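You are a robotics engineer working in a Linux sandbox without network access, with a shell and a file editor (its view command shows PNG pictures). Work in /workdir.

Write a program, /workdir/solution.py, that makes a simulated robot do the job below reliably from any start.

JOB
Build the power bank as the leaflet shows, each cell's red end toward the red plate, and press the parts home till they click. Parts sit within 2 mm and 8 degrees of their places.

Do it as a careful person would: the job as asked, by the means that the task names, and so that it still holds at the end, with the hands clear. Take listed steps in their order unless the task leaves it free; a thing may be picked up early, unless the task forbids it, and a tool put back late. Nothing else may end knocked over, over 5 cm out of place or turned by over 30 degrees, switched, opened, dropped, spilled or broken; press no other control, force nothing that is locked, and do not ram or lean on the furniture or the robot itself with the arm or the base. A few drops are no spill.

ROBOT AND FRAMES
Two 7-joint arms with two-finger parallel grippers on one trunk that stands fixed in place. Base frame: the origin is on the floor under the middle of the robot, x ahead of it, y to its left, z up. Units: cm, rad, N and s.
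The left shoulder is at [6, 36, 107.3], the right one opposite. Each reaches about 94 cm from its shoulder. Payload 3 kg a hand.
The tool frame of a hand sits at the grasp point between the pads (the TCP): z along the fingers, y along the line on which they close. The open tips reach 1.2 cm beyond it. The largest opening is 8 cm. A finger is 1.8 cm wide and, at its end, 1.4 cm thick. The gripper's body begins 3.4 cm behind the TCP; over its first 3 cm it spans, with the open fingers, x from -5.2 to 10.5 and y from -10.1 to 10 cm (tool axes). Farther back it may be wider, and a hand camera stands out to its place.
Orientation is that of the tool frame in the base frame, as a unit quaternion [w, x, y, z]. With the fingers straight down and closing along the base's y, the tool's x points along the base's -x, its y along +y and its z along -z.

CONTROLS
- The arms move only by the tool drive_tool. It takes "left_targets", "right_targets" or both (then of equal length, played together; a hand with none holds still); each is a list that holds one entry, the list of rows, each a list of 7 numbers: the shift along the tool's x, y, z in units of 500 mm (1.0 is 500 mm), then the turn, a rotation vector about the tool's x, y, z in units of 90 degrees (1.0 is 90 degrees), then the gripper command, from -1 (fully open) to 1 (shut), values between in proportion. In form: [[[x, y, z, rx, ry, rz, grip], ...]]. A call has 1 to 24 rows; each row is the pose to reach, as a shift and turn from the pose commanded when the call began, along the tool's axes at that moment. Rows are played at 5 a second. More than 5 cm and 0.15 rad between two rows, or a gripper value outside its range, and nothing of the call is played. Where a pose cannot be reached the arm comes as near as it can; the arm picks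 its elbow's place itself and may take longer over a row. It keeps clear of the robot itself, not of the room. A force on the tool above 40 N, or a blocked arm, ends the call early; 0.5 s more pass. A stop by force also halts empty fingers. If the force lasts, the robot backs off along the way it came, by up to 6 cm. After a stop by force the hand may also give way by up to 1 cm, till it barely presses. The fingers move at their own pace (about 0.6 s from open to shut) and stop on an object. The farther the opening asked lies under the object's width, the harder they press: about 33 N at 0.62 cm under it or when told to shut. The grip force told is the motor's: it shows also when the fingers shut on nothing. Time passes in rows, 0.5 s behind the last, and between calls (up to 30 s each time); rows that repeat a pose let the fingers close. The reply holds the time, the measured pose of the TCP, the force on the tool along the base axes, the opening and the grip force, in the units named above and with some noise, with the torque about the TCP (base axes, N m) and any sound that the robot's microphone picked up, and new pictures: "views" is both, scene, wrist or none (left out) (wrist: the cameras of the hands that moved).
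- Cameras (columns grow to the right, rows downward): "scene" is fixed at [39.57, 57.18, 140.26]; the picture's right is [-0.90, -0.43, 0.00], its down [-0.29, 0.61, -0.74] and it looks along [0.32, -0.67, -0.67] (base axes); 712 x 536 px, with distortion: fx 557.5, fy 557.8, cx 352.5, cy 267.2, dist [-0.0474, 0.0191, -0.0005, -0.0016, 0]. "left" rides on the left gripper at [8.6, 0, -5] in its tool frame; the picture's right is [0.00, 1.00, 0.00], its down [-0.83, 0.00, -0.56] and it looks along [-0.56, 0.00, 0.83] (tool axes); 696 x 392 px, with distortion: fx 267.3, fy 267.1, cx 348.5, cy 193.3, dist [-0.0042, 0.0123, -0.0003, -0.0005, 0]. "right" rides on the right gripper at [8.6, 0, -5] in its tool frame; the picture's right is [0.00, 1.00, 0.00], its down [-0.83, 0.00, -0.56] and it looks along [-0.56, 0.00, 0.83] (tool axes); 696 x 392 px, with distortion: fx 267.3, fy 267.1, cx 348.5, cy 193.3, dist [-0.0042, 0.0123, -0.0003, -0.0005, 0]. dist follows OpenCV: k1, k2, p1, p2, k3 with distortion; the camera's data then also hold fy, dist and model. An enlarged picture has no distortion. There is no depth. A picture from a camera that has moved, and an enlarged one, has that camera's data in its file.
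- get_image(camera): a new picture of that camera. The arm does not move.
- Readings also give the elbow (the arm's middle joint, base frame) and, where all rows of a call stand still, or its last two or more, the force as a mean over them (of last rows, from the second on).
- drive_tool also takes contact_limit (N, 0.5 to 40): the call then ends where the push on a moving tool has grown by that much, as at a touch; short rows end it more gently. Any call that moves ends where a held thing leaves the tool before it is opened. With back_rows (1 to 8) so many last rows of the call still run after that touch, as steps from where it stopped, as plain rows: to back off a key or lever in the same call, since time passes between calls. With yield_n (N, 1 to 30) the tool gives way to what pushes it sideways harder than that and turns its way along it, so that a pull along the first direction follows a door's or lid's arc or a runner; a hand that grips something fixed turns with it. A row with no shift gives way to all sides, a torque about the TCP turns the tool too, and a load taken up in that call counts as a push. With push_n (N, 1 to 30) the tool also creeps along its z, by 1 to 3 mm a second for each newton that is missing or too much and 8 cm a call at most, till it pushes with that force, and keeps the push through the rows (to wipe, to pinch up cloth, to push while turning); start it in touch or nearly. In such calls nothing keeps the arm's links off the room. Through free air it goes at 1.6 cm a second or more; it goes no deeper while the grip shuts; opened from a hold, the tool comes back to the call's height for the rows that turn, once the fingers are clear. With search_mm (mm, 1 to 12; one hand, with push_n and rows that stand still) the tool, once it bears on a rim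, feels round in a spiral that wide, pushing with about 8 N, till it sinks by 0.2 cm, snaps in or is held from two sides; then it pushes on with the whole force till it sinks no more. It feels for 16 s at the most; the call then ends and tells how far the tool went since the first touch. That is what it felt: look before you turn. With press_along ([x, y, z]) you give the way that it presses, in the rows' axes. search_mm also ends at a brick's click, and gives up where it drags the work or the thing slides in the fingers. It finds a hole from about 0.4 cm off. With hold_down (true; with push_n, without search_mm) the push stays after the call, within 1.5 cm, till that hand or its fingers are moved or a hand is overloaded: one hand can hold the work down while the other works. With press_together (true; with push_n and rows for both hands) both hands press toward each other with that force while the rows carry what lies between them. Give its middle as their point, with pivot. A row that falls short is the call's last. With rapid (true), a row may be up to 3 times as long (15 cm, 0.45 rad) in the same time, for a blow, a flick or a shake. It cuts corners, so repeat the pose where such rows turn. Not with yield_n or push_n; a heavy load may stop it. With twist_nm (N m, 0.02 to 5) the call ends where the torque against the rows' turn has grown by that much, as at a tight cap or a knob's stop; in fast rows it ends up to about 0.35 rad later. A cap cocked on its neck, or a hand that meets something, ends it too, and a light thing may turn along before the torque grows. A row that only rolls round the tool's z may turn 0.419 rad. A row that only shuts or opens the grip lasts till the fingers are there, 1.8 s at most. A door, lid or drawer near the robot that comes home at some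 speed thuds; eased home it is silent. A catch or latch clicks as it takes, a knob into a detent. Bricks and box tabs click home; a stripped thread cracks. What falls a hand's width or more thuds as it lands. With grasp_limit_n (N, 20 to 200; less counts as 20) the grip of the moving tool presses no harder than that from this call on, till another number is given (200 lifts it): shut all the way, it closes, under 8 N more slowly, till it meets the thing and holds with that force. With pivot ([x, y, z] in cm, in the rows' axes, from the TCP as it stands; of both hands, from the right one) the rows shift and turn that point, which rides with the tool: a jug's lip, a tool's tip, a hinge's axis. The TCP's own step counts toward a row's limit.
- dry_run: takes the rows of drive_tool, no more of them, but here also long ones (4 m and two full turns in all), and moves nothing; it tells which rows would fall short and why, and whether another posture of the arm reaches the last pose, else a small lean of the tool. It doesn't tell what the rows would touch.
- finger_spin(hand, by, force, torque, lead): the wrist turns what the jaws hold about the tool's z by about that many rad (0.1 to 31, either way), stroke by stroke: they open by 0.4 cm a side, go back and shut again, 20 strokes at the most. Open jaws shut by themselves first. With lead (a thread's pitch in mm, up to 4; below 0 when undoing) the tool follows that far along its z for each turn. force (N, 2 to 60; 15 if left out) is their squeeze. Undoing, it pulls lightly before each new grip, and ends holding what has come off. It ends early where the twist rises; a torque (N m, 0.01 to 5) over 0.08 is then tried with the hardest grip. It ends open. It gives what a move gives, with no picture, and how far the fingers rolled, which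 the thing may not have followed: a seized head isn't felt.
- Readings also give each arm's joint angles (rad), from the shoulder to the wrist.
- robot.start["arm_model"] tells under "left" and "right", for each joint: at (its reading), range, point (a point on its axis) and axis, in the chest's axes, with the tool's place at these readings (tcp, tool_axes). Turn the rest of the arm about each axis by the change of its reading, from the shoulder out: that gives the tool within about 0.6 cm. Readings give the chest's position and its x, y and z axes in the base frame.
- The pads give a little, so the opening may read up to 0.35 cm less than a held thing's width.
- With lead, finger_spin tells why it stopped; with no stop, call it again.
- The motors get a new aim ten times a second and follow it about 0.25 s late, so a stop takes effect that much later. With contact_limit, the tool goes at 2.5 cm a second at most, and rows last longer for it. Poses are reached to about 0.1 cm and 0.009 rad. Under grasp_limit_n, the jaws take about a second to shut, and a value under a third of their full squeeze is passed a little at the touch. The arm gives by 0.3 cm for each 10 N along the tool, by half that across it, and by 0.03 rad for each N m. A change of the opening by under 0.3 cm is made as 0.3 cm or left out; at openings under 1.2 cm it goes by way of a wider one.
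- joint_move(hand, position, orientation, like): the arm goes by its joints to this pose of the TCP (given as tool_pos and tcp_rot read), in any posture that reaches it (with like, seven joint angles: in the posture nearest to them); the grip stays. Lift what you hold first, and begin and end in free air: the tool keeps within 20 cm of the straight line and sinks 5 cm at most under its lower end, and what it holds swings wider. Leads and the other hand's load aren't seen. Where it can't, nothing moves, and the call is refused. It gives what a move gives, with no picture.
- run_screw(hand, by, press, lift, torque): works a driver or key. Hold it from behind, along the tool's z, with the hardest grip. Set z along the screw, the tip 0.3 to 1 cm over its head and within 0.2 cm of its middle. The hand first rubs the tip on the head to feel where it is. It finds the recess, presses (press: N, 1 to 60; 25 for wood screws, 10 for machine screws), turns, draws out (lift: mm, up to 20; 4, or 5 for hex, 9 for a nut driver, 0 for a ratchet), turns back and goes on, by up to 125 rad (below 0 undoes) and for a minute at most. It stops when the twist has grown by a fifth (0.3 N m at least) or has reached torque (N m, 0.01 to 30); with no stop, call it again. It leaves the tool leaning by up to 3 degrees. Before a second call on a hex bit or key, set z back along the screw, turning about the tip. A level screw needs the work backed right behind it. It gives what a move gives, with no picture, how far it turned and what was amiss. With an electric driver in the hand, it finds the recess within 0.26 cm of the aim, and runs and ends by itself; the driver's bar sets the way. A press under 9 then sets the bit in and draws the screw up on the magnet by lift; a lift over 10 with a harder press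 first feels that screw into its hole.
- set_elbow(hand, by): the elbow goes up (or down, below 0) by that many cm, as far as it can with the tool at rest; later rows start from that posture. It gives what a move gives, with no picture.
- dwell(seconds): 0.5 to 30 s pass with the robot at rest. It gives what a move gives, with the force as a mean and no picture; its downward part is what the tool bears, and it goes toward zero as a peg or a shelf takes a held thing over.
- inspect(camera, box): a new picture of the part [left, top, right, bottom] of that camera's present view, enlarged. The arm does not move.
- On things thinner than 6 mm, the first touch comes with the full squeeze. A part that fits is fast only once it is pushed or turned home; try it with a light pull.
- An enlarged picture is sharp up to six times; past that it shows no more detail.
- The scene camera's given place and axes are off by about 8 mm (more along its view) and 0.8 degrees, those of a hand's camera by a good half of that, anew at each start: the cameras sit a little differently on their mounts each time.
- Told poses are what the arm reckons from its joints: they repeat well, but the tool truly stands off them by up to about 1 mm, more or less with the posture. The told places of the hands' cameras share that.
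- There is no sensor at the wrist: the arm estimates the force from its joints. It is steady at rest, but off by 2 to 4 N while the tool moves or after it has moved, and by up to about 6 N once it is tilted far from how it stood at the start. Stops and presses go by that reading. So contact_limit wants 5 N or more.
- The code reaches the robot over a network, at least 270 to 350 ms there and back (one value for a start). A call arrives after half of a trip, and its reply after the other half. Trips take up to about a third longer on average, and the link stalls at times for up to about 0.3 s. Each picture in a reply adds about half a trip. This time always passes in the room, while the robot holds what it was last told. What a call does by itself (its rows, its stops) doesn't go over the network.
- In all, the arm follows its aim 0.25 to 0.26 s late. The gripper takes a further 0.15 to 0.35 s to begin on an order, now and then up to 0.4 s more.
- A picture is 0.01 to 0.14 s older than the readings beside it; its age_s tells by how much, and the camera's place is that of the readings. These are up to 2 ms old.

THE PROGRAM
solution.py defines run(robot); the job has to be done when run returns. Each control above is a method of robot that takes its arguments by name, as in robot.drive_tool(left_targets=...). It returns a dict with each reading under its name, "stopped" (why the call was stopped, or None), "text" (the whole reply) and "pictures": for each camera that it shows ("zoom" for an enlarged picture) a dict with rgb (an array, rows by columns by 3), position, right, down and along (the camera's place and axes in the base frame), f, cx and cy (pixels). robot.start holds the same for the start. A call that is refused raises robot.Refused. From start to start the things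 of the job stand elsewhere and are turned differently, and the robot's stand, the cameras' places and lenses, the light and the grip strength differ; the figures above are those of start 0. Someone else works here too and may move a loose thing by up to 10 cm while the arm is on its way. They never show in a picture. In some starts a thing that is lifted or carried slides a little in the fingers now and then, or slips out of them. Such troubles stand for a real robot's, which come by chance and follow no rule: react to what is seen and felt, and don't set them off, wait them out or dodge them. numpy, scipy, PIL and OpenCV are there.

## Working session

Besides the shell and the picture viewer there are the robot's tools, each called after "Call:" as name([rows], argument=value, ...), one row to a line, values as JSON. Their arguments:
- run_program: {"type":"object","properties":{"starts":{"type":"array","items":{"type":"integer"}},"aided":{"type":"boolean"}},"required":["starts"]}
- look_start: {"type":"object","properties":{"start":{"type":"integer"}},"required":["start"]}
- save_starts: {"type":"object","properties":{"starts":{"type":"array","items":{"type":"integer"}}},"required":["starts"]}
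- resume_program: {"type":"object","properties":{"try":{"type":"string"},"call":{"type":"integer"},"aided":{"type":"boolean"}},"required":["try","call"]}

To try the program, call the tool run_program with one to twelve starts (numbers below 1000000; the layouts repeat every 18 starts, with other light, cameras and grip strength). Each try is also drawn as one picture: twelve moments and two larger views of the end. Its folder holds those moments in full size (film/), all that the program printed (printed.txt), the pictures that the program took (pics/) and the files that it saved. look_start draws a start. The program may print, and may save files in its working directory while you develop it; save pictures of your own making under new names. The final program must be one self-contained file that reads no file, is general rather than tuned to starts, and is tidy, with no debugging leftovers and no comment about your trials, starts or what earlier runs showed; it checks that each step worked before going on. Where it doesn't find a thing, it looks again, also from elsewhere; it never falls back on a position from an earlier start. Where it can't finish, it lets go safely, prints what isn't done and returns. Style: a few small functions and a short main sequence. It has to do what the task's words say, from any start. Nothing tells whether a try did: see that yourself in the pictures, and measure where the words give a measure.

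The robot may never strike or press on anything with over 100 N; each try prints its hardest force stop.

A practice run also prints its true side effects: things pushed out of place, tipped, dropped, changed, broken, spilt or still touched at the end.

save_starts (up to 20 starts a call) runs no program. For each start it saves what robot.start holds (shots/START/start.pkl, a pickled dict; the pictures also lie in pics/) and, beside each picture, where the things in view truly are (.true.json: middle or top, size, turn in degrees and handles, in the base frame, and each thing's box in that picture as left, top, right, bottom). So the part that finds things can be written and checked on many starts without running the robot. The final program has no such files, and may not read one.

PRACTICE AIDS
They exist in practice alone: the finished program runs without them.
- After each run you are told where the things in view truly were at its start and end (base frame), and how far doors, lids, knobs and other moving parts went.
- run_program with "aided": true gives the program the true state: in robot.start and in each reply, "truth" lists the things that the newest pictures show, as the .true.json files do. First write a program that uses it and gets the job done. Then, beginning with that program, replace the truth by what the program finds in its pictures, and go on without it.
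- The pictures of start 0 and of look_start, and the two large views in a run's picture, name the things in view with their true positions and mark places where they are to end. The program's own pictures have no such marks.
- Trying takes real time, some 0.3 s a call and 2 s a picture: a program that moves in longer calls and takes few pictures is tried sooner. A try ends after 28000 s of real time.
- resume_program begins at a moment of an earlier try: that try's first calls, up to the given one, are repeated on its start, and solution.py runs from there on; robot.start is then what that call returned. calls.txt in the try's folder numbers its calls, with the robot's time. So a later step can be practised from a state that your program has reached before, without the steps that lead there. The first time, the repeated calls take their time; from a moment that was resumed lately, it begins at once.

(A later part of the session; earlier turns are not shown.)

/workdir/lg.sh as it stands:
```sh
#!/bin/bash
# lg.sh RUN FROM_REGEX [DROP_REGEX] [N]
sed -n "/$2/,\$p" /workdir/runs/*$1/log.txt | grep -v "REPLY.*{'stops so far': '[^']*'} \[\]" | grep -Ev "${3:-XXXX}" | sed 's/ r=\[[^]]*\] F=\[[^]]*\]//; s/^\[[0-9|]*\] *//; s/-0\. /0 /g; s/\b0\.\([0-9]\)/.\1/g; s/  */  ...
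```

Call:
run_program(starts=[78,85,91,92,93,94,95,99,100,101,104,105], aided=true)

```text
start 78: the program ran to its end; ended at 2130 s after 848 calls; force stops 0; side effects: none; picture: runs/020_start78/film.png
truly, at the start (base frame, cm): power bank case middle [58.9, 1.7, 73.4], turned -89.0 degrees; minus plate middle [67.7, 26.1, 74.4], turned -86.0 degrees; plus plate middle [68.0, 21.9, 74.4], turned -86.0 degrees; minus plate middle [68.2, 17.7, 74.4], turned -86.0 degrees; cell cradle middle [46.6, 6.0, 73.6], turned -90.0 degrees; lithium cell middle [44.5, 26.2, 74.4], turned 96.0 degrees; lithium cell middle [57.1, 36.7, 74.0], turned -15.0 degrees; cell cradle middle [70.2, 8.6, 73.6], turned 167.0 degrees; lithium cell middle [67.6, 36.8, 74.0], turned 6.0 degrees; lithium cell middle [53.6, 30.9, 74.0], turned -31.0 degrees; control board middle [57.9, -14.3, 74.7], turned -88.0 degrees; cell clamp middle [71.3, -1.9, 73.6], turned 96.0 degrees; cell clamp middle [66.9, 2.9, 73.6], turned -90.0 degrees; charge meter middle [71.2, -3.8, 74.1], turned -83.0 degrees; switch block middle [52.6, 6.4, 73.5], turned 6.0 degrees; power bank lid middle [46.4, -12.7, 74.0], turned -80.0 degrees
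truly, at the end (base frame, cm): power bank case middle [58.8, 1.3, 73.4], turned -91.0 degrees; minus plate middle [58.7, -3.7, 74.2], turned -92.0 degrees; plus plate middle [58.8, 3.1, 74.2], turned -91.0 degrees; minus plate middle [58.9, 10.0, 74.2], turned -91.0 degrees; cell cradle middle [58.9, 6.5, 73.8], turned -91.0 degrees; lithium cell middle [59.9, -0.3, 74.3], turned 89.0 degrees; lithium cell middle [57.7, -0.3, 74.3], turned 89.0 degrees; cell cradle middle [58.8, -0.3, 73.8], turned 89.0 degrees; lithium cell middle [57.8, 6.6, 74.3], turned -91.0 degrees; lithium cell middle [60.0, 6.6, 74.3], turned -91.0 degrees; control board middle [58.6, -5.9, 73.8], turned -91.0 degrees; cell clamp middle [58.8, -0.3, 74.9], turned 89.0 degrees; cell clamp middle [58.9, 6.5, 74.9], turned -92.0 degrees; charge meter middle [59.2, -5.2, 74.5], turned 89.0 degrees; switch block middle [57.3, -5.2, 74.5], turned 89.0 degrees; power bank lid middle [58.8, 1.3, 74.8], turned -91.0 degrees
[2130|3121] END fitted 17

start 85: the program ran to its end; ended at 2055 s after 867 calls; force stops 0; side effects: none; picture: runs/020_start85/film.png
truly, at the start (base frame, cm): power bank case middle [67.5, 3.5, 73.8], turned -92.0 degrees; minus plate middle [76.6, 27.0, 74.7], turned -92.0 degrees; plus plate middle [76.4, 22.8, 74.7], turned -92.0 degrees; minus plate middle [76.3, 18.6, 74.7], turned -92.0 degrees; cell cradle middle [79.6, -1.5, 73.9], turned 123.0 degrees; lithium cell middle [74.4, 12.1, 74.3], turned 7.0 degrees; lithium cell middle [63.5, 37.4, 74.3], turned 13.0 degrees; cell cradle middle [59.6, -3.4, 73.9], turned -126.0 degrees; lithium cell middle [71.8, 39.8, 74.3], turned 77.0 degrees; lithium cell middle [73.5, 30.9, 74.3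], turned -175.0 degrees; control board middle [62.1, -13.2, 75.0], turned -99.0 degrees; cell clamp middle [84.7, 15.2, 73.9], turned 98.0 degrees; cell clamp middle [79.6, 6.5, 73.9], turned 81.0 degrees; charge meter middle [73.1, -3.7, 74.0], turned 55.0 degrees; switch block middle [67.7, 7.6, 74.1], turned 164.0 degrees; power bank lid middle [50.8, -6.4, 74.3], turned -94.0 degrees
truly, at the end (base frame, cm): power bank case middle [67.5, 3.2, 73.8], turned -92.0 degrees; minus plate middle [67.2, -1.9, 74.5], turned -92.0 degrees; plus plate middle [67.6, 4.9, 74.5], turned -92.0 degrees; minus plate middle [67.9, 11.8, 74.5], turned -92.0 degrees; cell cradle middle [67.4, 1.5, 74.1], turned 88.0 degrees; lithium cell middle [66.6, 8.4, 74.6], turned -93.0 degrees; lithium cell middle [68.8, 8.3, 74.6], turned -93.0 degrees; cell cradle middle [67.7, 8.4, 74.1], turned -92.0 degrees; lithium cell middle [66.3, 1.5, 74.6], turned 88.0 degrees; lithium cell middle [68.5, 1.4, 74.6], turned 88.0 degrees; control board middle [67.1, -4.0, 74.1], turned -92.0 degrees; cell clamp middle [67.4, 1.6, 75.2], turned 88.0 degrees; cell clamp middle [67.7, 8.4, 75.2], turned 87.0 degrees; charge meter middle [67.8, -3.4, 74.9], turned 87.0 degrees; switch block middle [65.9, -3.3, 74.9], turned -92.0 degrees; power bank lid middle [67.5, 3.2, 75.1], turned -92.0 degrees
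[2054|3038] END fitted 15

start 91: the simulator could not run this start; take another

start 92: the program ran to its end; ended at 1910 s after 751 calls; force stops 0; side effects: none; picture: runs/020_start92/film.png
truly, at the start (base frame, cm): power bank case middle [59.7, -0.3, 74.6], turned 103.0 degrees; minus plate middle [68.5, 24.0, 75.5], turned -84.0 degrees; plus plate middle [68.9, 19.8, 75.5], turned -84.0 degrees; minus plate middle [69.3, 15.7, 75.5], turned -84.0 degrees; cell cradle middle [77.4, -3.0, 74.7], turned -75.0 degrees; lithium cell middle [49.3, 33.1, 75.1], turned 72.0 degrees; lithium cell middle [61.2, 31.9, 75.1], turned -41.0 degrees; cell cradle middle [51.5, 1.8, 74.7], turned 6.0 degrees; lithium cell middle [60.7, 24.6, 75.5], turned -25.0 degrees; lithium cell middle [47.9, 9.0, 75.3], turned 63.0 degrees; control board middle [60.1, -18.9, 75.8], turned -83.0 degrees; cell clamp middle [77.2, 7.6, 74.8], turned 21.0 degrees; cell clamp middle [70.4, -0.5, 74.8], turned -147.0 degrees; charge meter middle [67.5, -6.1, 74.8], turned 13.0 degrees; switch block middle [79.0, -23.6, 74.7], turned -165.0 degrees; power bank lid middle [49.4, -13.9, 75.1], turned -75.0 degrees
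truly, at the end (base frame, cm): power bank case middle [59.6, 0.0, 74.6], turned 104.0 degrees; minus plate middle [58.4, 4.9, 75.3], turned -76.0 degrees; plus plate middle [60.0, -1.7, 75.3], turned 104.0 degrees; minus plate middle [61.7, -8.4, 75.3], turned 104.0 degrees; cell cradle middle [60.8, -5.0, 74.9], turned -76.0 degrees; lithium cell middle [58.2, 1.4, 75.5], turned -76.0 degrees; lithium cell middle [61.9, -4.8, 75.5], turned 103.0 degrees; cell cradle middle [59.2, 1.6, 74.9], turned -76.0 degrees; lithium cell middle [60.3, 1.9, 75.5], turned -76.0 degrees; lithium cell middle [59.8, -5.2, 75.5], turned 104.0 degrees; control board middle [57.9, 7.1, 74.9], turned 104.0 degrees; cell clamp middle [60.8, -5.0, 76.0], turned -76.0 degrees; cell clamp middle [59.2, 1.6, 76.0], turned -73.0 degrees; charge meter middle [57.5, 6.2, 75.7], turned 103.0 degrees; switch block middle [59.3, 6.7, 75.7], turned 108.0 degrees; power bank lid middle [59.6, 0.0, 75.9], turned 104.0 degrees
[1910|2926] END fitted 17

start 93: the program ran to its end; ended at 2251 s after 903 calls; force stops 1, the hardest at 40 N; side effects: none; picture: runs/020_start93/film.png
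truly, at the start (base frame, cm): power bank case middle [55.4, 0.7, 74.2], turned -109.0 degrees; minus plate middle [64.7, 26.4, 75.2], turned -95.0 degrees; plus plate middle [64.4, 22.2, 75.2], turned -95.0 degrees; minus plate middle [64.1, 18.0, 75.2], turned -95.0 degrees; cell cradle middle [77.8, 27.2, 74.3], turned 158.0 degrees; lithium cell middle [42.6, 29.8, 75.1], turned 100.0 degrees; lithium cell middle [48.1, 14.6, 74.9], turned 75.0 degrees; cell cradle middle [45.4, 5.7, 74.3], turned 45.0 degrees; lithium cell middle [63.8, 33.5, 74.7], turned 25.0 degrees; lithium cell middle [68.0, 7.2, 74.7], turned 86.0 degrees; control board middle [48.1, -15.1, 75.5], turned -95.0 degrees; cell clamp middle [57.3, 35.8, 74.4], turned -6.0 degrees; cell clamp middle [64.6, -4.2, 74.4], turned -74.0 degrees; charge meter middle [63.7, -17.3, 74.9], turned 8.0 degrees; switch block middle [60.6, -23.6, 74.7], turned 178.0 degrees; power bank lid middle [39.4, -11.1, 74.7], turned -91.0 degrees
truly, at the end (base frame, cm): power bank case middle [54.9, 0.6, 74.2], turned -112.0 degrees; minus plate middle [53.1, -4.1, 75.0], turned -112.0 degrees; plus plate middle [55.6, 2.2, 75.0], turned -112.0 degrees; minus plate middle [58.2, 8.6, 75.0], turned -112.0 degrees; cell cradle middle [56.9, 5.4, 74.5], turned 68.0 degrees; lithium cell middle [53.4, -0.5, 75.1], turned 68.0 degrees; cell cradle middle [54.4, -0.9, 74.5], turned 68.0 degrees; lithium cell middle [57.9, 4.9, 75.1], turned -112.0 degrees; lithium cell middle [55.4, -1.3, 75.1], turned 68.0 degrees; cell clamp middle [56.9, 5.4, 75.6], turned -111.0 degrees; cell clamp middle [54.3, -1.0, 75.6], turned -112.0 degrees; power bank lid middle [54.9, 0.6, 75.5], turned -112.0 degrees; meter window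 middle [53.2, -5.7, 76.5], turned -111.0 degrees; button cap middle [51.1, -4.9, 76.5], turned 31.0 degrees; cell board middle [53.9, 23.0, 74.3], turned -94.0 degrees
[2250|3256] END fitted 17

start 94: the program ran to its end; ended at 2063 s after 834 calls; force stops 0; side effects: none; picture: runs/020_start94/film.png
truly, at the start (base frame, cm): power bank case middle [56.2, 4.3, 73.8], turned 3.0 degrees; minus plate middle [57.3, 22.3, 74.8], turned -86.0 degrees; plus plate middle [57.7, 18.1, 74.8], turned -86.0 degrees; minus plate middle [58.0, 13.9, 74.8], turned -86.0 degrees; cell cradle middle [52.7, -7.2, 74.0], turned -114.0 degrees; lithium cell middle [31.3, 20.1, 74.6], turned 43.0 degrees; lithium cell middle [54.8, 32.5, 74.3], turned 94.0 degrees; cell cradle middle [43.7, -12.4, 74.0], turned -61.0 degrees; lithium cell middle [36.5, 12.6, 74.7], turned 3.0 degrees; lithium cell middle [52.0, 23.4, 74.7], turned -73.0 degrees; control board middle [48.4, -21.3, 75.1], turned -83.0 degrees; cell clamp middle [39.9, -5.1, 74.0], turned -24.0 degrees; cell clamp middle [59.6, -6.5, 74.0], turned 43.0 degrees; charge meter middle [64.6, -7.1, 74.1], turned 97.0 degrees; switch block middle [43.4, 3.7, 73.9], turned 84.0 degrees; power bank lid middle [36.8, -19.3, 74.3], turned -83.0 degrees
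truly, at the end (base frame, cm): power bank case middle [55.9, 4.4, 73.8], turned 5.0 degrees; minus plate middle [60.9, 4.9, 74.6], turned 5.0 degrees; plus plate middle [54.1, 4.2, 74.6], turned -175.0 degrees; minus plate middle [47.3, 3.7, 74.6], turned -175.0 degrees; cell cradle middle [50.7, 4.0, 74.2], turned -175.0 degrees; lithium cell middle [50.8, 2.9, 74.7], turned 6.0 degrees; cell cradle middle [57.5, 4.6, 74.2], turned -175.0 degrees; lithium cell middle [57.5, 3.5, 74.7], turned -175.0 degrees; control board middle [63.1, 5.0, 74.2], turned 5.0 degrees; cell clamp middle [50.7, 4.0, 75.3], turned -175.0 degrees; charge meter middle [62.3, 5.6, 74.9], turned 4.0 degrees; switch block middle [62.5, 3.7, 74.9], turned 4.0 degrees; power bank lid middle [55.9, 4.4, 75.1], turned 5.0 degrees; meter window middle [62.3, 5.7, 76.1], turned -176.0 degrees; button cap middle [62.5, 3.5, 76.2], turned -79.0 degrees; small phone battery middle [56.2, 51.3, 74.8], turned -85.0 degrees
[2063|3122] END fitted 17

start 95: the program ran to its end; ended at 1927 s after 768 calls; force stops 0; side effects: none; picture: runs/020_start95/film.png
truly, at the start (base frame, cm): power bank case middle [62.3, 3.0, 74.8], turned -86.0 degrees; minus plate middle [68.0, 26.9, 75.7], turned -87.0 degrees; plus plate middle [68.2, 22.8, 75.7], turned -87.0 degrees; minus plate middle [68.5, 18.6, 75.7], turned -87.0 degrees; cell cradle middle [52.3, 3.4, 74.9], turned -35.0 degrees; lithium cell middle [72.6, 11.9, 75.3], turned 49.0 degrees; lithium cell middle [55.1, 17.2, 75.7], turned -32.0 degrees; cell cradle middle [54.7, -6.2, 74.9], turned -32.0 degrees; lithium cell middle [66.2, 37.2, 75.3], turned -53.0 degrees; lithium cell middle [48.4, 28.0, 75.7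], turned 109.0 degrees; control board middle [60.6, -14.1, 76.0], turned -83.0 degrees; cell clamp middle [75.2, -4.7, 75.0], turned 105.0 degrees; cell clamp middle [69.7, 3.5, 75.0], turned 49.0 degrees; charge meter middle [59.9, -8.5, 75.0], turned 78.0 degrees; switch block middle [76.1, 3.2, 74.9], turned -79.0 degrees; power bank lid middle [46.4, -16.0, 75.3], turned -87.0 degrees
truly, at the end (base frame, cm): power bank case middle [62.5, 2.3, 74.8], turned -86.0 degrees; minus plate middle [62.8, -2.7, 75.5], turned -86.0 degrees; plus plate middle [62.3, 4.1, 75.5], turned -86.0 degrees; minus plate middle [61.9, 11.0, 75.5], turned -86.0 degrees; cell cradle middle [62.6, 0.7, 75.1], turned -86.0 degrees; lithium cell middle [61.5, 0.7, 75.7], turned 94.0 degrees; lithium cell middle [63.7, 0.8, 75.7], turned 94.0 degrees; cell cradle middle [62.1, 7.6, 75.1], turned -86.0 degrees; lithium cell middle [63.2, 7.7, 75.6], turned -86.0 degrees; lithium cell middle [61.1, 7.5, 75.6], turned -86.0 degrees; control board middle [63.0, -4.9, 75.1], turned -86.0 degrees; cell clamp middle [62.1, 7.5, 76.2], turned 94.0 degrees; cell clamp middle [62.6, 0.7, 76.2], turned 94.0 degrees; charge meter middle [63.5, -4.1, 75.9], turned 95.0 degrees; switch block middle [61.6, -4.3, 75.9], turned 94.0 degrees; power bank lid middle [62.5, 2.3, 76.1], turned -86.0 degrees
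[1927|2931] END fitted 17

start 99: the program ran to its end; ended at 1920 s after 761 calls; force stops 1, the hardest at 40 N; side effects: none; picture: runs/020_start99/film.png
truly, at the start (base frame, cm): power bank case middle [60.4, -14.7, 74.9], turned -95.0 degrees; minus plate middle [71.8, 10.2, 75.9], turned -95.0 degrees; plus plate middle [71.4, 6.0, 75.9], turned -95.0 degrees; minus plate middle [71.1, 1.9, 75.9], turned -95.0 degrees; cell cradle middle [53.6, -4.6, 75.0], turned 128.0 degrees; lithium cell middle [70.8, 17.8, 75.4], turned -63.0 degrees; lithium cell middle [55.4, 22.4, 75.4], turned 64.0 degrees; cell cradle middle [72.0, -18.1, 75.0], turned 90.0 degrees; lithium cell middle [80.5, 12.6, 75.4], turned 63.0 degrees; lithium cell middle [61.2, 16.0, 75.6], turned 106.0 degrees; control board middle [56.8, -31.3, 76.2], turned -92.0 degrees; cell clamp middle [69.4, -6.0, 75.1], turned -11.0 degrees; cell clamp middle [51.8, -13.2, 75.1], turned -110.0 degrees; charge meter middle [69.9, -12.7, 75.2], turned 86.0 degrees; switch block middle [73.9, -10.8, 75.0], turned 135.0 degrees; power bank lid middle [46.5, -27.0, 75.4], turned -109.0 degrees
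truly, at the end (base frame, cm): power bank case middle [60.2, -15.4, 74.9], turned -95.0 degrees; minus plate middle [59.7, -20.4, 75.7], turned -96.0 degrees; plus plate middle [60.4, -13.6, 75.7], turned -95.0 degrees; minus plate middle [60.9, -6.8, 75.7], turned -95.0 degrees; cell cradle middle [60.0, -17.0, 75.2], turned 85.0 degrees; lithium cell middle [59.5, -10.1, 75.8], turned -95.0 degrees; lithium cell middle [59.0, -16.9, 75.8], turned 85.0 degrees; cell cradle middle [60.6, -10.2, 75.2], turned 85.0 degrees; lithium cell middle [61.1, -17.1, 75.8], turned 85.0 degrees; lithium cell middle [61.7, -10.3, 75.8], turned -95.0 degrees; control board middle [59.5, -22.6, 75.3], turned -95.0 degrees; cell clamp middle [60.6, -10.2, 76.4], turned 85.0 degrees; cell clamp middle [60.0, -17.0, 76.4], turned -95.0 degrees; charge meter middle [60.2, -22.0, 76.0], turned 87.0 degrees; switch block middle [58.3, -21.8, 76.0], turned -94.0 degrees; power bank lid middle [60.2, -15.4, 76.2], turned -95.0 degrees
[1920|2953] END fitted 17

start 100: the program ran to its end; ended at 1946 s after 750 calls; force stops 0; side effects: none; picture: runs/020_start100/film.png
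truly, at the start (base frame, cm): power bank case middle [53.3, 9.2, 75.0], turned 177.0 degrees; minus plate middle [62.7, 25.1, 76.0], turned -88.0 degrees; plus plate middle [62.8, 20.9, 76.0], turned -88.0 degrees; minus plate middle [62.9, 16.7, 76.0], turned -88.0 degrees; cell cradle middle [61.4, -4.9, 75.1], turned 120.0 degrees; lithium cell middle [47.4, -1.3, 75.5], turned -86.0 degrees; lithium cell middle [45.8, 26.7, 75.9], turned 109.0 degrees; cell cradle middle [53.3, -3.4, 75.1], turned -28.0 degrees; lithium cell middle [71.5, 28.4, 75.5], turned -93.0 degrees; lithium cell middle [37.3, 28.7, 75.7], turned 108.0 degrees; control board middle [52.5, -15.9, 76.3], turned -88.0 degrees; cell clamp middle [68.9, 8.3, 75.2], turned -102.0 degrees; cell clamp middle [61.3, 34.9, 75.2], turned -37.0 degrees; charge meter middle [55.5, 2.5, 75.3], turned -169.0 degrees; switch block middle [68.9, 12.0, 75.1], turned 70.0 degrees; power bank lid middle [41.6, -14.8, 75.5], turned 91.0 degrees
truly, at the end (base frame, cm): power bank case middle [53.1, 9.4, 75.0], turned 177.0 degrees; minus plate middle [48.1, 9.6, 75.8], turned 178.0 degrees; plus plate middle [54.9, 9.3, 75.8], turned 177.0 degrees; minus plate middle [61.8, 9.0, 75.8], turned 178.0 degrees; cell cradle middle [58.4, 9.2, 75.3], turned -3.0 degrees; lithium cell middle [51.5, 10.5, 75.9], turned -3.0 degrees; lithium cell middle [58.4, 10.3, 75.9], turned 178.0 degrees; cell cradle middle [51.5, 9.5, 75.3], turned -3.0 degrees; lithium cell middle [58.3, 8.2, 75.9], turned 177.0 degrees; lithium cell middle [51.5, 8.4, 75.9], turned -2.0 degrees; control board middle [45.9, 9.5, 75.4], turned 178.0 degrees; cell clamp middle [51.5, 9.5, 76.4], turned 178.0 degrees; cell clamp middle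 [58.3, 9.2, 76.4], turned -4.0 degrees; charge meter middle [46.6, 8.9, 76.2], turned -4.0 degrees; switch block middle [46.7, 10.8, 76.1], turned 179.0 degrees; power bank lid middle [53.1, 9.4, 76.3], turned 177.0 degrees
[1946|2897] END fitted 17

start 101: the simulator could not run this start; take another

start 104: the program ran to its end; ended at 760 s after 345 calls; force stops 0; side effects: none; picture: runs/020_start104/film.png
truly, at the start (base frame, cm): power bank case middle [64.8, 9.9, 74.3], turned -84.0 degrees; minus plate middle [70.2, 34.3, 75.2], turned -84.0 degrees; plus plate middle [70.7, 30.2, 75.2], turned -84.0 degrees; minus plate middle [71.1, 26.0, 75.2], turned -84.0 degrees; cell cradle middle [72.1, 19.5, 74.4], turned -87.0 degrees; lithium cell middle [45.2, 35.3, 75.1], turned 146.0 degrees; lithium cell middle [57.2, 7.9, 74.8], turned -4.0 degrees; cell cradle middle [47.8, 11.6, 74.4], turned 102.0 degrees; lithium cell middle [77.8, 12.5, 74.8], turned 35.0 degrees; lithium cell middle [54.1, 17.2, 74.8], turned -55.0 degrees; control board middle [60.9, -7.4, 75.5], turned -85.0 degrees; cell clamp middle [55.6, 42.2, 74.5], turned -31.0 degrees; cell clamp middle [58.7, -0.7, 74.5], turned -77.0 degrees; charge meter middle [56.9, 3.0, 74.5], turned 5.0 degrees; switch block middle [63.4, 7.9, 74.6], turned -174.0 degrees; power bank lid middle [50.8, -6.7, 74.8], turned -74.0 degrees
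truly, at the end (base frame, cm): power bank case middle [64.6, 10.0, 74.3], turned -85.0 degrees; minus plate middle [65.1, 5.0, 75.0], turned -85.0 degrees; plus plate middle [70.7, 30.2, 75.2], turned -84.0 degrees; minus plate middle [63.9, 18.6, 75.0], turned -85.0 degrees; cell cradle middle [64.2, 15.2, 74.6], turned -85.0 degrees; lithium cell middle [45.2, 35.3, 75.1], turned 146.0 degrees; lithium cell middle [57.2, 7.9, 74.8], turned -4.0 degrees; cell cradle middle [64.8, 8.4, 74.6], turned 95.0 degrees; lithium cell middle [77.8, 12.5, 74.8], turned 35.0 degrees; lithium cell middle [54.1, 17.2, 74.8], turned -55.0 degrees; control board middle [60.9, -7.4, 75.5], turned -85.0 degrees; cell clamp middle [55.6, 42.2, 74.5], turned -31.0 degrees; cell clamp middle [58.7, -0.7, 74.5], turned -77.0 degrees; charge meter middle [56.9, 3.0, 74.5], turned 5.0 degrees; switch block middle [50.7, 5.7, 74.7], turned -89.0 degrees; power bank lid middle [50.8, -6.7, 74.8], turned -74.0 degrees
[760|1830] END fitted 4

start 105: the program ran to its end; ended at 965 s after 388 calls; force stops 0; side effects: none; picture: runs/020_start105/film.png
truly, at the start (base frame, cm): power bank case middle [67.3, 0.5, 75.2], turned -93.0 degrees; minus plate middle [76.6, 23.7, 76.1], turned -93.0 degrees; plus plate middle [76.3, 19.5, 76.1], turned -93.0 degrees; minus plate middle [76.1, 15.3, 76.1], turned -93.0 degrees; cell cradle middle [81.5, 1.1, 75.3], turned -43.0 degrees; lithium cell middle [65.5, 33.5, 75.7], turned 28.0 degrees; lithium cell middle [55.2, 15.8, 76.1], turned 111.0 degrees; cell cradle middle [57.9, 4.9, 75.3], turned 133.0 degrees; lithium cell middle [53.0, 25.7, 76.1], turned -47.0 degrees; lithium cell middle [50.3, 7.5,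 75.7], turned 41.0 degrees; control board middle [66.6, -17.0, 76.4], turned -84.0 degrees; cell clamp middle [74.6, 6.8, 75.3], turned -119.0 degrees; cell clamp middle [74.4, -6.5, 75.3], turned 173.0 degrees; charge meter middle [69.6, 14.5, 75.8], turned -111.0 degrees; switch block middle [55.9, 8.2, 75.3], turned 178.0 degrees; power bank lid middle [52.7, -10.4, 75.7], turned -102.0 degrees
truly, at the end (base frame, cm): power bank case middle [67.4, 0.5, 75.2], turned -93.0 degrees; minus plate middle [76.6, 23.9, 76.1], turned -93.0 degrees; plus plate middle [76.4, 19.7, 76.1], turned -93.0 degrees; minus plate middle [67.7, 9.2, 76.0], turned -93.0 degrees; cell cradle middle [67.3, -1.1, 75.5], turned -93.0 degrees; lithium cell middle [65.5, 33.5, 75.7], turned 28.0 degrees; lithium cell middle [55.2, 15.8, 76.1], turned 111.0 degrees; cell cradle middle [67.7, 5.7, 75.5], turned 87.0 degrees; lithium cell middle [53.0, 25.8, 76.1], turned -47.0 degrees; lithium cell middle [50.3, 7.5, 75.7], turned 41.0 degrees; control board middle [66.6, -17.0, 76.4], turned -84.0 degrees; cell clamp middle [59.2, 2.9, 75.3], turned -77.0 degrees; cell clamp middle [74.4, -6.5, 75.3], turned 173.0 degrees; charge meter middle [60.8, -1.4, 75.6], turned -100.0 degrees; switch block middle [55.9, 8.2, 75.3], turned 178.0 degrees; power bank lid middle [52.7, -10.4, 75.7], turned -102.0 degrees
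[965|2019] END fitted 3
```

```bash
cd /workdir && python3 an.py 020_ | cut -c1-900; ls runs | grep 020; ls runs/020_start91 runs/020_start101 2>&1 | head
```

```text
020_start100 
  cell6#272: pick p59 s.00 d.0; !!cell is not where it was; 
  swit12#512: >swi.00; >swi.97; 
  mete13#582: >met.97; 
  lid14#637: OFFSET .29 p[143]; OFFSET .26 p[145]; 
  wind15#673: track p149 s.67 d.4; 
  butt16#710: [1946|2897] END fitted 17
020_start101 
  minu2#129: held p33 d.02 r0 e.20; seated p34 s.81 d.05 r5; 
  cell5#234: held p53 d.27 r1 e.20
020_start104 
  crad0#60: >swi.87; 
  minu2#145: pick p34 s.44 d.1; 
  minu3#179: lower@.55; 
  plus4#218: examine p46 s.47 d.1; !!no plus plate was found; 
  plus4#245: !!no plus plate was found; 
  plus4#269: !!no plus plate was found; 
  plus4#293: !!no plus plate was found; 
  plus4#317: !!no plus plate was found; 
  plus4#341: !!no plus plate was found; !!1 x plus plate, 4 x cell, 2 x clamp, 1 x board, 1 x switch, 1 x meter, 1 x ; [760|1830] END fitted 4
020_start105 
  minu2#126: pick p31 s.49 d.1; held p33 d.39 r0 e.51; OFFSET .19 p[35]; 
  minu3#162: !!no minus plate was found; 
  minu3#189: examine p42 s.40 d2.3; !!there is no room to take minus plate; 
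  minu3#223: examine p50 s.36 d.7; examine p52 s.48 d.7; examine p54 s.47 d1.6; !!no minus plate was found; 
  minu3#259: >met.97; !!there is no room to take minus plate; 
  minu3#325: examine p76 s.48 d2.8; !!there is no room to take minus plate; 
  minu3#357: examine p87 s.12 d3.1; examine p89 s.43 d1.9; examine p91 s.36 d.4; !!no minus plate was found; !!1 x minus plate, 1 x plus plate, 4 x cell, 2 x clamp, 1 x board, 1 x switch; [965|2019] END fitted 3
020_start78 
  minu3#168: lower@.52; 
  cell5#237: !!left arm was stopped: stopped in row 4 (left hand): held thing left tool; c; 
  swit12#542: >swi.97; 
  mete13#590: >met.00; >met.97; 
  lid14#660: OFFSET .29 p[145]; 
  wind15#694: track p149 s.16 d.0; !!right arm was stopped: stopped in row 15 (right hand): held thing left tool; 
  wind15#742: examine p155 s.36 d1.1; !!no window was found; 
  wind15#771: examine p161 s.63 d.9; pick p163 s.33 d.0; pick@.48; seated p166 s.60 d.04 r9; 
  butt16#810: [2130|3121] END fitted 17
020_start85 
  crad0#60: >swi.97; 
  minu3#178: OFFSET .15 p[45]; 
  plus4#215: held p49 d.00 r0 e.21; 
  cell8#364: held p78 d.03 r0 e.21; 
  boar11#475: !!right arm was stopped: stopped in row 8 (right hand): held thing left tool;; 
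  boar11#513: examine p106 s.74 d1.2; 
  mete13#586: >met.97; 
  lid14#643: OFFSET .18 p[140]; OFFSET .29 p[142]; 
  wind15#677: track p146 s.20 d.0; track p148 s.23 d.0; track p150 s.13 d.0; !!right arm was stopped: stopped in row 6 (right hand): held thing left tool;; 
  wind15#747: examine p156 s.75 d1.0; !!there is no room to take window; 
  wind15#775: examine p162 s.81 d.9; !!there is no room to take window; 
  wind15#803: examine p168 s.61 d1.1; !!there is no room to take window; 
  wind15#831: examine p174 s.81 d1.0; !!there is no room to take window; 
  wind15#859: examine p180 s.80 d1.0; !!there is no room to take window; !!1 x window, 1 x button; [2054|3038] END fitted 15
020_start91 
  minu2#128: lower@.55; 
  minu3#168: lower@.56; lower@.55; 
  plus4#209: lower@.62
020_start92 
  plus4#204: held p46 d.26 r1 e.10; 
  cell5#246: pick p52 s.00 d.2; !!cell is not where it was; 
  swit12#535: >swi.97; seated p118 s.86 d.04 r6; seated p120 s.79 d.02 r5; 
  mete13#588: >met.97; 
  lid14#638: OFFSET .18 p[142]; 
  wind15#676: seated p148 s.55 d.13 r5; 
  butt16#714: [1910|2926] END fitted 17
020_start93 
  minu2#126: lower@.54; 
  cell7#302: lower@.63; 
  swit12#477: >swi.00; >swi.92; held p113 d.17 r0 e.20; 
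  mete13#547: >met.00; >met.92; 
  lid14#623: track p141 s.02 d.0; !!case is not where it was; 
  lid14#687: OFFSET .18 p[149]; 
  wind15#704: examine p150 s.30 d.1; !!no window was found; 
  wind15#732: examine p156 s.42 d.1; !!no window was found; 
  wind15#760: track p167 s.09 d.0; !!case is not where it was; 
  wind15#810: examine p173 s.44 d1.9; examine p175 s.42 d1.5; !!no window was found; 
  wind15#842: examine p181 s.20 d3.2; 
  butt16#864: [2250|3256] END fitted 17
020_start94 
  minu3#162: lower@.48; lower@.48; 
  plus4#201: OFFSET inf p[49]; seated p52 s.54 d.14 r7; OFFSET .24 p[53]; 
  swit12#544: >swi.97; 
  mete13#598: >met.00; >met.97; 
  lid14#670: OFFSET .16 p[147]; OFFSET .29 p[149]; 
  wind15#712: track p153 s.81 d.3; 
  butt16#748: !!button has slipped; 
  butt16#794: track p172 s.46 d.1; [2063|3122] END fitted 17
020_start95 
  crad1#95: pick p24 s.00 d.1; !!cradle is not where it was; 
  swit12#515: >swi.00; >swi.97; 
  mete13#583: >met.97; 
  butt16#705: seated p160 s.78 d.29 r5; OFFSET .29 p[161]; [1927|2931] END fitted 17
020_start99 
  swit12#499: >swi.97; 
  mete13#551: >met.97; 
  lid14#607: track p134 s.20 d.0; !!case is not where it was; 
  butt16#724: [1920|2953] END fitted 17
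020_start100
020_start101
020_start104
020_start105
020_start78
020_start85
020_start91
020_start92
020_start93
020_start94
020_start95
020_start99
runs/020_start101:
b129.pkl
b164.pkl
b200.pkl
b234.pkl
b270.pkl
b60.pkl
b95.pkl
fits.jsonl
log.txt
```

```bash
cd /workdir && ./lg.sh 20_start105 "SURVEY" "feel|press" 42; tail -3 runs/020_start91/log.txt | cut -c1-150; tail -2 runs/020_start101/log.txt | cut -c1-150; free -g; nproc
```

```text
SURVEY p 14 level 74.76 case [67.21 .52 75.16] lid .82@53,-10 | cell .94@53,26 .91@65,34 .90@50,7 .83@55,16 | cradle .93@58,5 .87@81,1 | board .77@67,-17 .33@65,12 | clam
PART cradle 0 call 60
examine(.93) up=[.01 0 1.] cradle p[15, 16] s=.83 dw=[.09 .13 -.13] r=[-.3 .5 0] true_err=[.03 -.02 -.06]
plan cradle at [57.93 4.88 75.24] right cost=4.0 w=.28 g=[-.15 0. 1.14] pitch=[-8. -8.] drop=.0 goal=[67.5 5.74 75.49] up=1.00 (4.0s)
pick cradle p[17] s=.85 dw=[0. .04 .05] r=[.2 .8 -.2] true_err=[.03 .02 -.01]
held cradle p[18] s=.77 dw=[.02 .02 .01] r=[0 .2 .2] true_err=[.02 -.04 -.03]
track case p[18] s=.87 dw=[.05 -.07 .03] r=[0. .1 0.] true_err=[-.04 -.05 -.01]
held cradle p[19] s=.81 dw=[-.02 .04 -.01] r=[-.3 .2 -.1] true_err=[.02 .04 .02]
track case p[19] s=.84 dw=[-.01 0. -.01] r=[0 0 .1] true_err=[-.05 -.05 -.02]
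track case p[20] s=.86 dw=[-.02 -.07 -.01] r=[0. 0. .1] true_err=[-.06 -.02 -.02]
track case p[21] s=.81 dw=[-.04 .04 .01] r=[0. -.1 0.] true_err=[-.09 .02 -.01]
seated cradle p[20, 21] s=.87 dw=[.02 0. -.02] r=[.1 .6 0] true_err=[-.1 .04 .01]
PART cradle 1 call 92
examine(.87) up=[0 0 1.] cradle p[22, 23] s=.87 dw=[.2 .12 -.14] r=[0. -.1 0.] true_err=[.04 .06 -.08]
plan cradle at [81.54 1.16 75.22] left cost=9.1 w=.28 g=[.17 0. 1.2] pitch=[-23. -22.] drop=.0 goal=[67.12 -1.2 75.53] up=1.00 (.3s)
pick cradle p[24] s=.80 dw=[-.03 .01 .02] r=[0. 0. -.1] true_err=[.01 .07 -.05]
held cradle p[25] s=.81 dw=[0. .02 .02] r=[.1 0. .3] true_err=[.01 .08 -.05]
track case p[25] s=.87 dw=[.07 .14 -.06] r=[-.1 .1 -.2] true_err=[-.03 .16 -.07]
held cradle p[26] s=.83 dw=[-.01 .03 -.02] r=[0 0 -.2] true_err=[0 .17 -.07]
track case p[26] s=.79 dw=[.01 0 -.02] r=[0 -.1 0] true_err=[-.02 .16 -.08]
track case p[27] s=.81 dw=[.11 .02 .04] r=[0 -.1 .1] true_err=[.08 .19 -.03]
track case p[28] s=.86 dw=[-.08 -.1 0] r=[.1 0 0.] true_err=[.01 .08 -.03]
seated cradle p[27, 28] s=.88 dw=[0. .01 0.] r=[-.1 -.7 -.1] true_err=[-.08 .06 .01]
PART minus plate 2 call 126
examine(1.00) up=[.09 0. 1.] minus plate p[29, 30] s=.75 dw=[.07 .07 -.15] r=[.2 -5.2 .1] true_err=[.03 .15 -.09]
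plan minus plate at [76.13 15.45 76.01] left cost=3.2 w=.24 g=[0 .21 1.56] pitch=[-7. -8.] drop=.0 goal=[67.78 9.12 75.91] up=1.00 (.3s)
pick minus plate p[31] s=.49 dw=[.05 -.01 -.01] r=[-.1 .5 -.4] true_err=[.08 .14 -.1]
held minus plate p[32] s=.87 dw=[.01 -.06 0.] r=[.2 .8 -1.9] true_err=[.09 .01 -.14]
track case p[32] s=.82 dw=[-.04 .04 0] r=[0 0 -0.] true_err=[-.04 .12 -.04]
held minus plate p[33] s=.83 dw=[0. -.02 -.39] r=[.1 -.2 -.3] true_err=[.08 .03 -.5]
track case p[33] s=.81 dw=[.01 0 .01] r=[0 0 -0.] true_err=[-.02 .12 -.02]
track case p[34] s=.85 dw=[.12 .09 0.] r=[0 0. .2] true_err=[-.02 .12 -.04]
track case p[35] s=.85 dw=[-.08 -.07 0] r=[0. .1 -.1] true_err=[-.1 .05 -.04]
seated minus plate p[34, 35] s=.65 dw=[-.05 -.08 -.15] r=[-2. -2.8 -.2] true_err=[-.01 -.09 -.24]
OFFSET .19 p[35]
PART minus plate 3 call 162
examine(1.00) up=[-.02 0. 1.] minus plate p[36, 37] s=.50 dw=[.04 .21 .1] r=[.1 1. .3] true_err=[-.01 .07 .17]
Trying again: no minus plate was found
SURVEY p 41 level 74.76 case [67.25 .39 75.16] lid .86@53,-10 | cell .96@65,34 .95@53,26 .84@50,7 .77@55,16 | cradle | board .76@67,-17 .33@68,12 | clamp .94@74,-7 .90@75
PART minus plate 3 call 189
examine(.47) up=[-1. -.01 -.03] minus plate p[42, 43] s=.40 dw=[.69 1.97 1.02] r=[85.2 2. .8] 
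examine(.43) up=[-1. 0 .04] minus plate p[44, 45] s=.65 dw=[.18 .13 .14] r=[179.3 .5 -3.4] 
[597|973]   feel press_home #271 from [ 0.   -0.02  1.54] end [ 0.02  0.05 -0.05] r=[-0.2  0.3 -0.5] F=[-0.4 -0.7  2.2] gap=0.0
[599|976]   feel press_home #272 from [0.02 0.05 1.15] end [ 0.07 -0.04  0.67] r=[ 0.  -0.3  0.1] F=[-1.  -0.4  2.1] gap=0.0
[608|997]   press #277 F=[9.4, 16.3, 21.2, 24.2, 1.5] moved [-0.15  0.12  0.01]
[595|958]   pick cell p[59] s=0.96 dw=[ 0.    0.04 -0.02] r=[ 0. -0. -0.] true_err=[ 0.05 -0.02  0.05]
[601|963]   feel pick #278 from [-0.05 -0.03  1.81] end [0.   0.04 0.01] r=[-0.   0.1  0.1] F=[-1.4 -0.1  1. ] gap=7.09
               total        used        free      shared  buff/cache   available
Mem:               3           0           2           0           1           3
Swap:              0           0           0
2
```

```bash
cd /workdir && cat show.py dev.py | head -70
```

```text
# show.py [r] [xSCALE] [cCOLS] RUN n n RUN n ...   (RUN like 13_start40; r = raw)
from dev import *
import sys
ims=[];raw=False;sc=1;cols=2
for a in sys.argv[1:]:
    if a=='r': raw=not raw
    elif a[0]=='x': sc=float(a[1:])
    elif a[0]=='c': cols=int(a[1:])
    elif 'start' in a: run=a; F=fits(run)
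    else:
        p=pic(run,int(a)); last={f['kind']:f for f in F if int(a) in f['pics']}
        im=draw(p,[] if raw else [(asm(f) if k=='case' else KINDS[k].shape,inverse(p.pose)@np.array(f['pose'])) for k,f in last.items()],sc,1.3)
        cv2.putText(im,run[-12:]+' '+a,(4,14),0,.45,(0,255,255),1); ims.append(im)
montage(ims,min(cols,len(ims)),'pics/p1.png')
import os
os.environ['OMP_NUM_THREADS']='1';os.environ['OPENBLAS_NUM_THREADS']='1'
import json,glob,os
for f in sorted(glob.glob('/workdir/src/[a-z]_*.py')): exec(open(f).read())
np.set_printoptions(precision=3,suppress=True,linewidth=170)
def load(path,corr=np.eye(4),white=1.):
    d=json.load(open(path[:-4]+'.json')); d['rgb']=cv2.imread(path)[:,:,::-1]
    p=Picture(d,corr,white); p.path=path; p.tool=np.array(d.get('tool',0)); p.gap=d.get('gap'); return p
def draw(pic,items,scale=1,gain=1.0):
    im=np.clip(255*(pic.rgb/255)**(1/gain),0,255).astype(np.uint8)[:,:,::-1].copy()
    im=cv2.resize(im,None,fx=scale,fy=scale,interpolation=cv2.INTER_CUBIC)
    for shape,T,*cover in items:
        e=Edges(pic,shape,T,2,most=3000)
        if not len(e.points): continue
        o,w=e.nearest()
        for u,oo,ww in zip(e.pixels,o,w):
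            c=(0,255,0) if ww>0 and abs(oo)<1 else ((0,255,255) if ww>0 else (255,0,255))
            q=np.round((u+.5)*scale-.5).astype(int); cv2.rectangle(im,tuple(q.tolist()),tuple((q+(scale>1)).tolist()),c,-1)
    return im
def montage(ims,cols,path):
    h=max(i.shape[0] for i in ims);w=max(i.shape[1] for i in ims)
    M=np.zeros((h*((len(ims)+cols-1)//cols),w*cols,3),np.uint8)
    for k,i in enumerate(ims): M[k//cols*h:k//cols*h+i.shape[0],k%cols*w:k%cols*w+i.shape[1]]=i
    cv2.imwrite(path,M)
KINDS={k.name:k for k in STEPS+(CASE,)}
def pic(run,n):
    f=glob.glob(f'/workdir/runs/*{run}/p{n:03}.png')[0]; d=json.load(open(f[:-4]+'.json'))
    p=load(f,np.array(d['corr']),np.array(d['white'])); p.truth=d['truth']; p.id=n
    return p.behind(finger_shape(p.gap),p.tool)
def fits(run): return [json.loads(l) for l in open(glob.glob(f'/workdir/runs/*{run}/fits.jsonl')[0])]
def asm(f): return CASE.shape+join(KINDS[k].shape.moved(np.array(s)) for k,s in f['fitted'])
```

```bash
cd /workdir && python3 show.py x0.6 c3 20_start105 36 37 33 20_start104 46 47 20_start94 49
```

```text
(no output)
```

View /workdir/pics/p1.png

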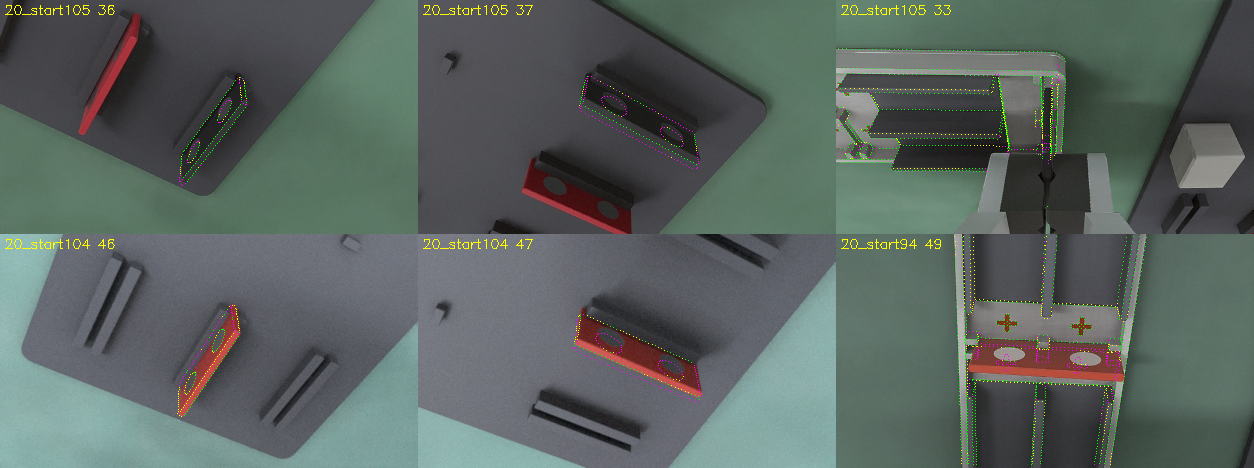

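```bash
cd /workdir && python3 show.py x0.5 c3 20_start93 141 167 20_start99 134 20_start85 146 150 20_start78 149; ./lg.sh 20_start93 "PART lid" "feel pick|SURVEY" 30; ./lg.sh 20_start85 "PART window" "feel pick|SURVEY" 20
```

```text
PART lid 14 call 623
examine(.81) up=[0 .02 1.] lid p[133, 134] s=.85 dw=[.1 .01 .18] r=[3.5 -.8 .2] true_err=[-.05 -.07 -.02]
plan lid at [39.35 -11.17 74.68] right cost=1.0 w=5 g=[0 0. .72] pitch=[0 -0.] drop=.0 goal=[55.24 .66 75.52] up=1.00 (.1s)
pick lid p[135] s=.87 dw=[-.02 0. 0] r=[-.4 0. 0] true_err=[-.07 -.07 -.02]
held lid p[136] s=.81 dw=[-.08 -.04 .02] r=[-.4 -.3 .2] true_err=[.02 -.03 -.13]
track case p[136] s=.70 dw=[.01 -.06 .01] r=[0. 0 -.3] true_err=[-.05 -.09 .01]
held lid p[137] s=.83 dw=[.04 .02 .01] r=[0. .2 0] true_err=[-.04 -.02 -.08]
feel lower #644 from [.03 .02 1.87] end [-.05 0. .03] gap=4.95
track case p[138] s=.82 dw=[0 .01 0.] r=[0 0 -.1] true_err=[.05 -.09 .01]
track case p[139] s=.74 dw=[.25 -.1 0.] r=[0. 0 .6] true_err=[.29 -.18 .01]
seated lid p[138, 139] s=.51 dw=[-.03 .01 -.02] r=[.2 -.1 .5] true_err=[.27 -.18 -.01]
feel press_home #653 from [0 .04 1.55] end [.06 -.03 -.01] gap=.0
feel press_home #654 from [.06 -.03 1.19] end [.06 .03 .84] gap=.0
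REPLY 657 None {'heard': 'snap'} []
press #658 F=[7.8, 17.4, 22.7, .2] moved [-.04 -.02 -.07]
track case p[140] s=.56 dw=[.07 0. 0] r=[0. 0. .2] true_err=[.46 -.18 .01]
track case p[141] s=.02 dw=[0. 0. 0.] r=[0 0 0.] true_err=[.46 -.18 .01]
Trying again: the case is not where it was
PART lid 14 call 687
examine(.77) up=[0 0 1.] lid p[146, 147] s=.86 dw=[.01 .07 .17] r=[-.1 .2 -.1] true_err=[.11 -.08 .06]
feel press_home #693 from [0 .08 1.46] end [.02 -.05 .05] gap=.0
feel press_home #694 from [.02 -.05 1.25] end [.01 -.01 .79] gap=.0
press #699 F=[10.4, 20.6, 28.7, 33.0, 3.3] moved [-.09 -.01 .01]
track case p[148] s=.70 dw=[.12 .03 0] r=[0. 0. -.2] true_err=[.31 -.07 .01]
track case p[149] s=.86 dw=[-.05 .18 0.] r=[0. 0 -.2] true_err=[.25 .11 .01]
seated lid p[148, 149] s=.74 dw=[-.16 .01 -.09] r=[.2 .2 .1] true_err=[.1 .12 -.06]
OFFSET .18 p[149]
PART window 15 call 704
examine(.75) up=[.02 .01 1.] window p[150, 151] s=.30 dw=[.09 -.09 .02] r=[.8 -1.3 .2] 
Trying again: no window was found
PART window 15 call 677
examine(.62) up=[0. -.01 1.] window p[143, 144] s=.67 dw=[.14 -.01 -.05] r=[-.2 -.2 -.1] 
plan window at [74.97 -14.57 74.71] right cost=7.9 w=2.5 g=[0 0. 1.15] pitch=[0 0.] drop=.1 goal=[67.87 -2.91 76.21] up=1.00 (3.3s)
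pick window p[145] s=.86 dw=[-.06 -.04 .02] r=[.1 -.4 .2] 
held window p[146] s=.53 dw=[-.03 -.02 0] r=[.2 .4 -.2] 
track case p[146] s=.20 dw=[0. 0. 0.] r=[0 0 0.] true_err=[-.04 .41 .15]
held window p[148] s=.52 dw=[-.04 .02 0.] r=[0 0. -0.] 
track case p[148] s=.23 dw=[0. 0. 0.] r=[0. 0. -0.] true_err=[.06 .39 .15]
held window p[150] s=.55 dw=[.04 -.02 0] r=[0. 0. 0.] 
track case p[150] s=.13 dw=[0. 0. 0.] r=[0. 0. 0.] true_err=[.08 .39 .15]
REPLY 721 stopped in row 6 (right hand): the held thing left the tool; the commanded pose {} []
Trying again: the right arm was stopped: stopped in row 6 (right hand): the held thing left the tool; the commanded pose is now the measured one
PART window 15 call 747
examine(.77) up=[-.04 .07 1.] window p[156, 157] s=.75 dw=[.11 -.6 -.83] r=[3.9 1.8 -1.5] 
plan window at [62.69 -11.12 73.94] none (1.0s)
plan window at [62.69 -11.12 73.94] none (1.1s)
Trying again: there is no room to take the window
PART window 15 call 775
examine(.78) up=[.01 -.01 1.] window p[162, 163] s=.81 dw=[-.01 -.48 -.78] r=[-.7 -1. .3] 
plan window at [62.64 -11.12 73.99] none (2.4s)
```

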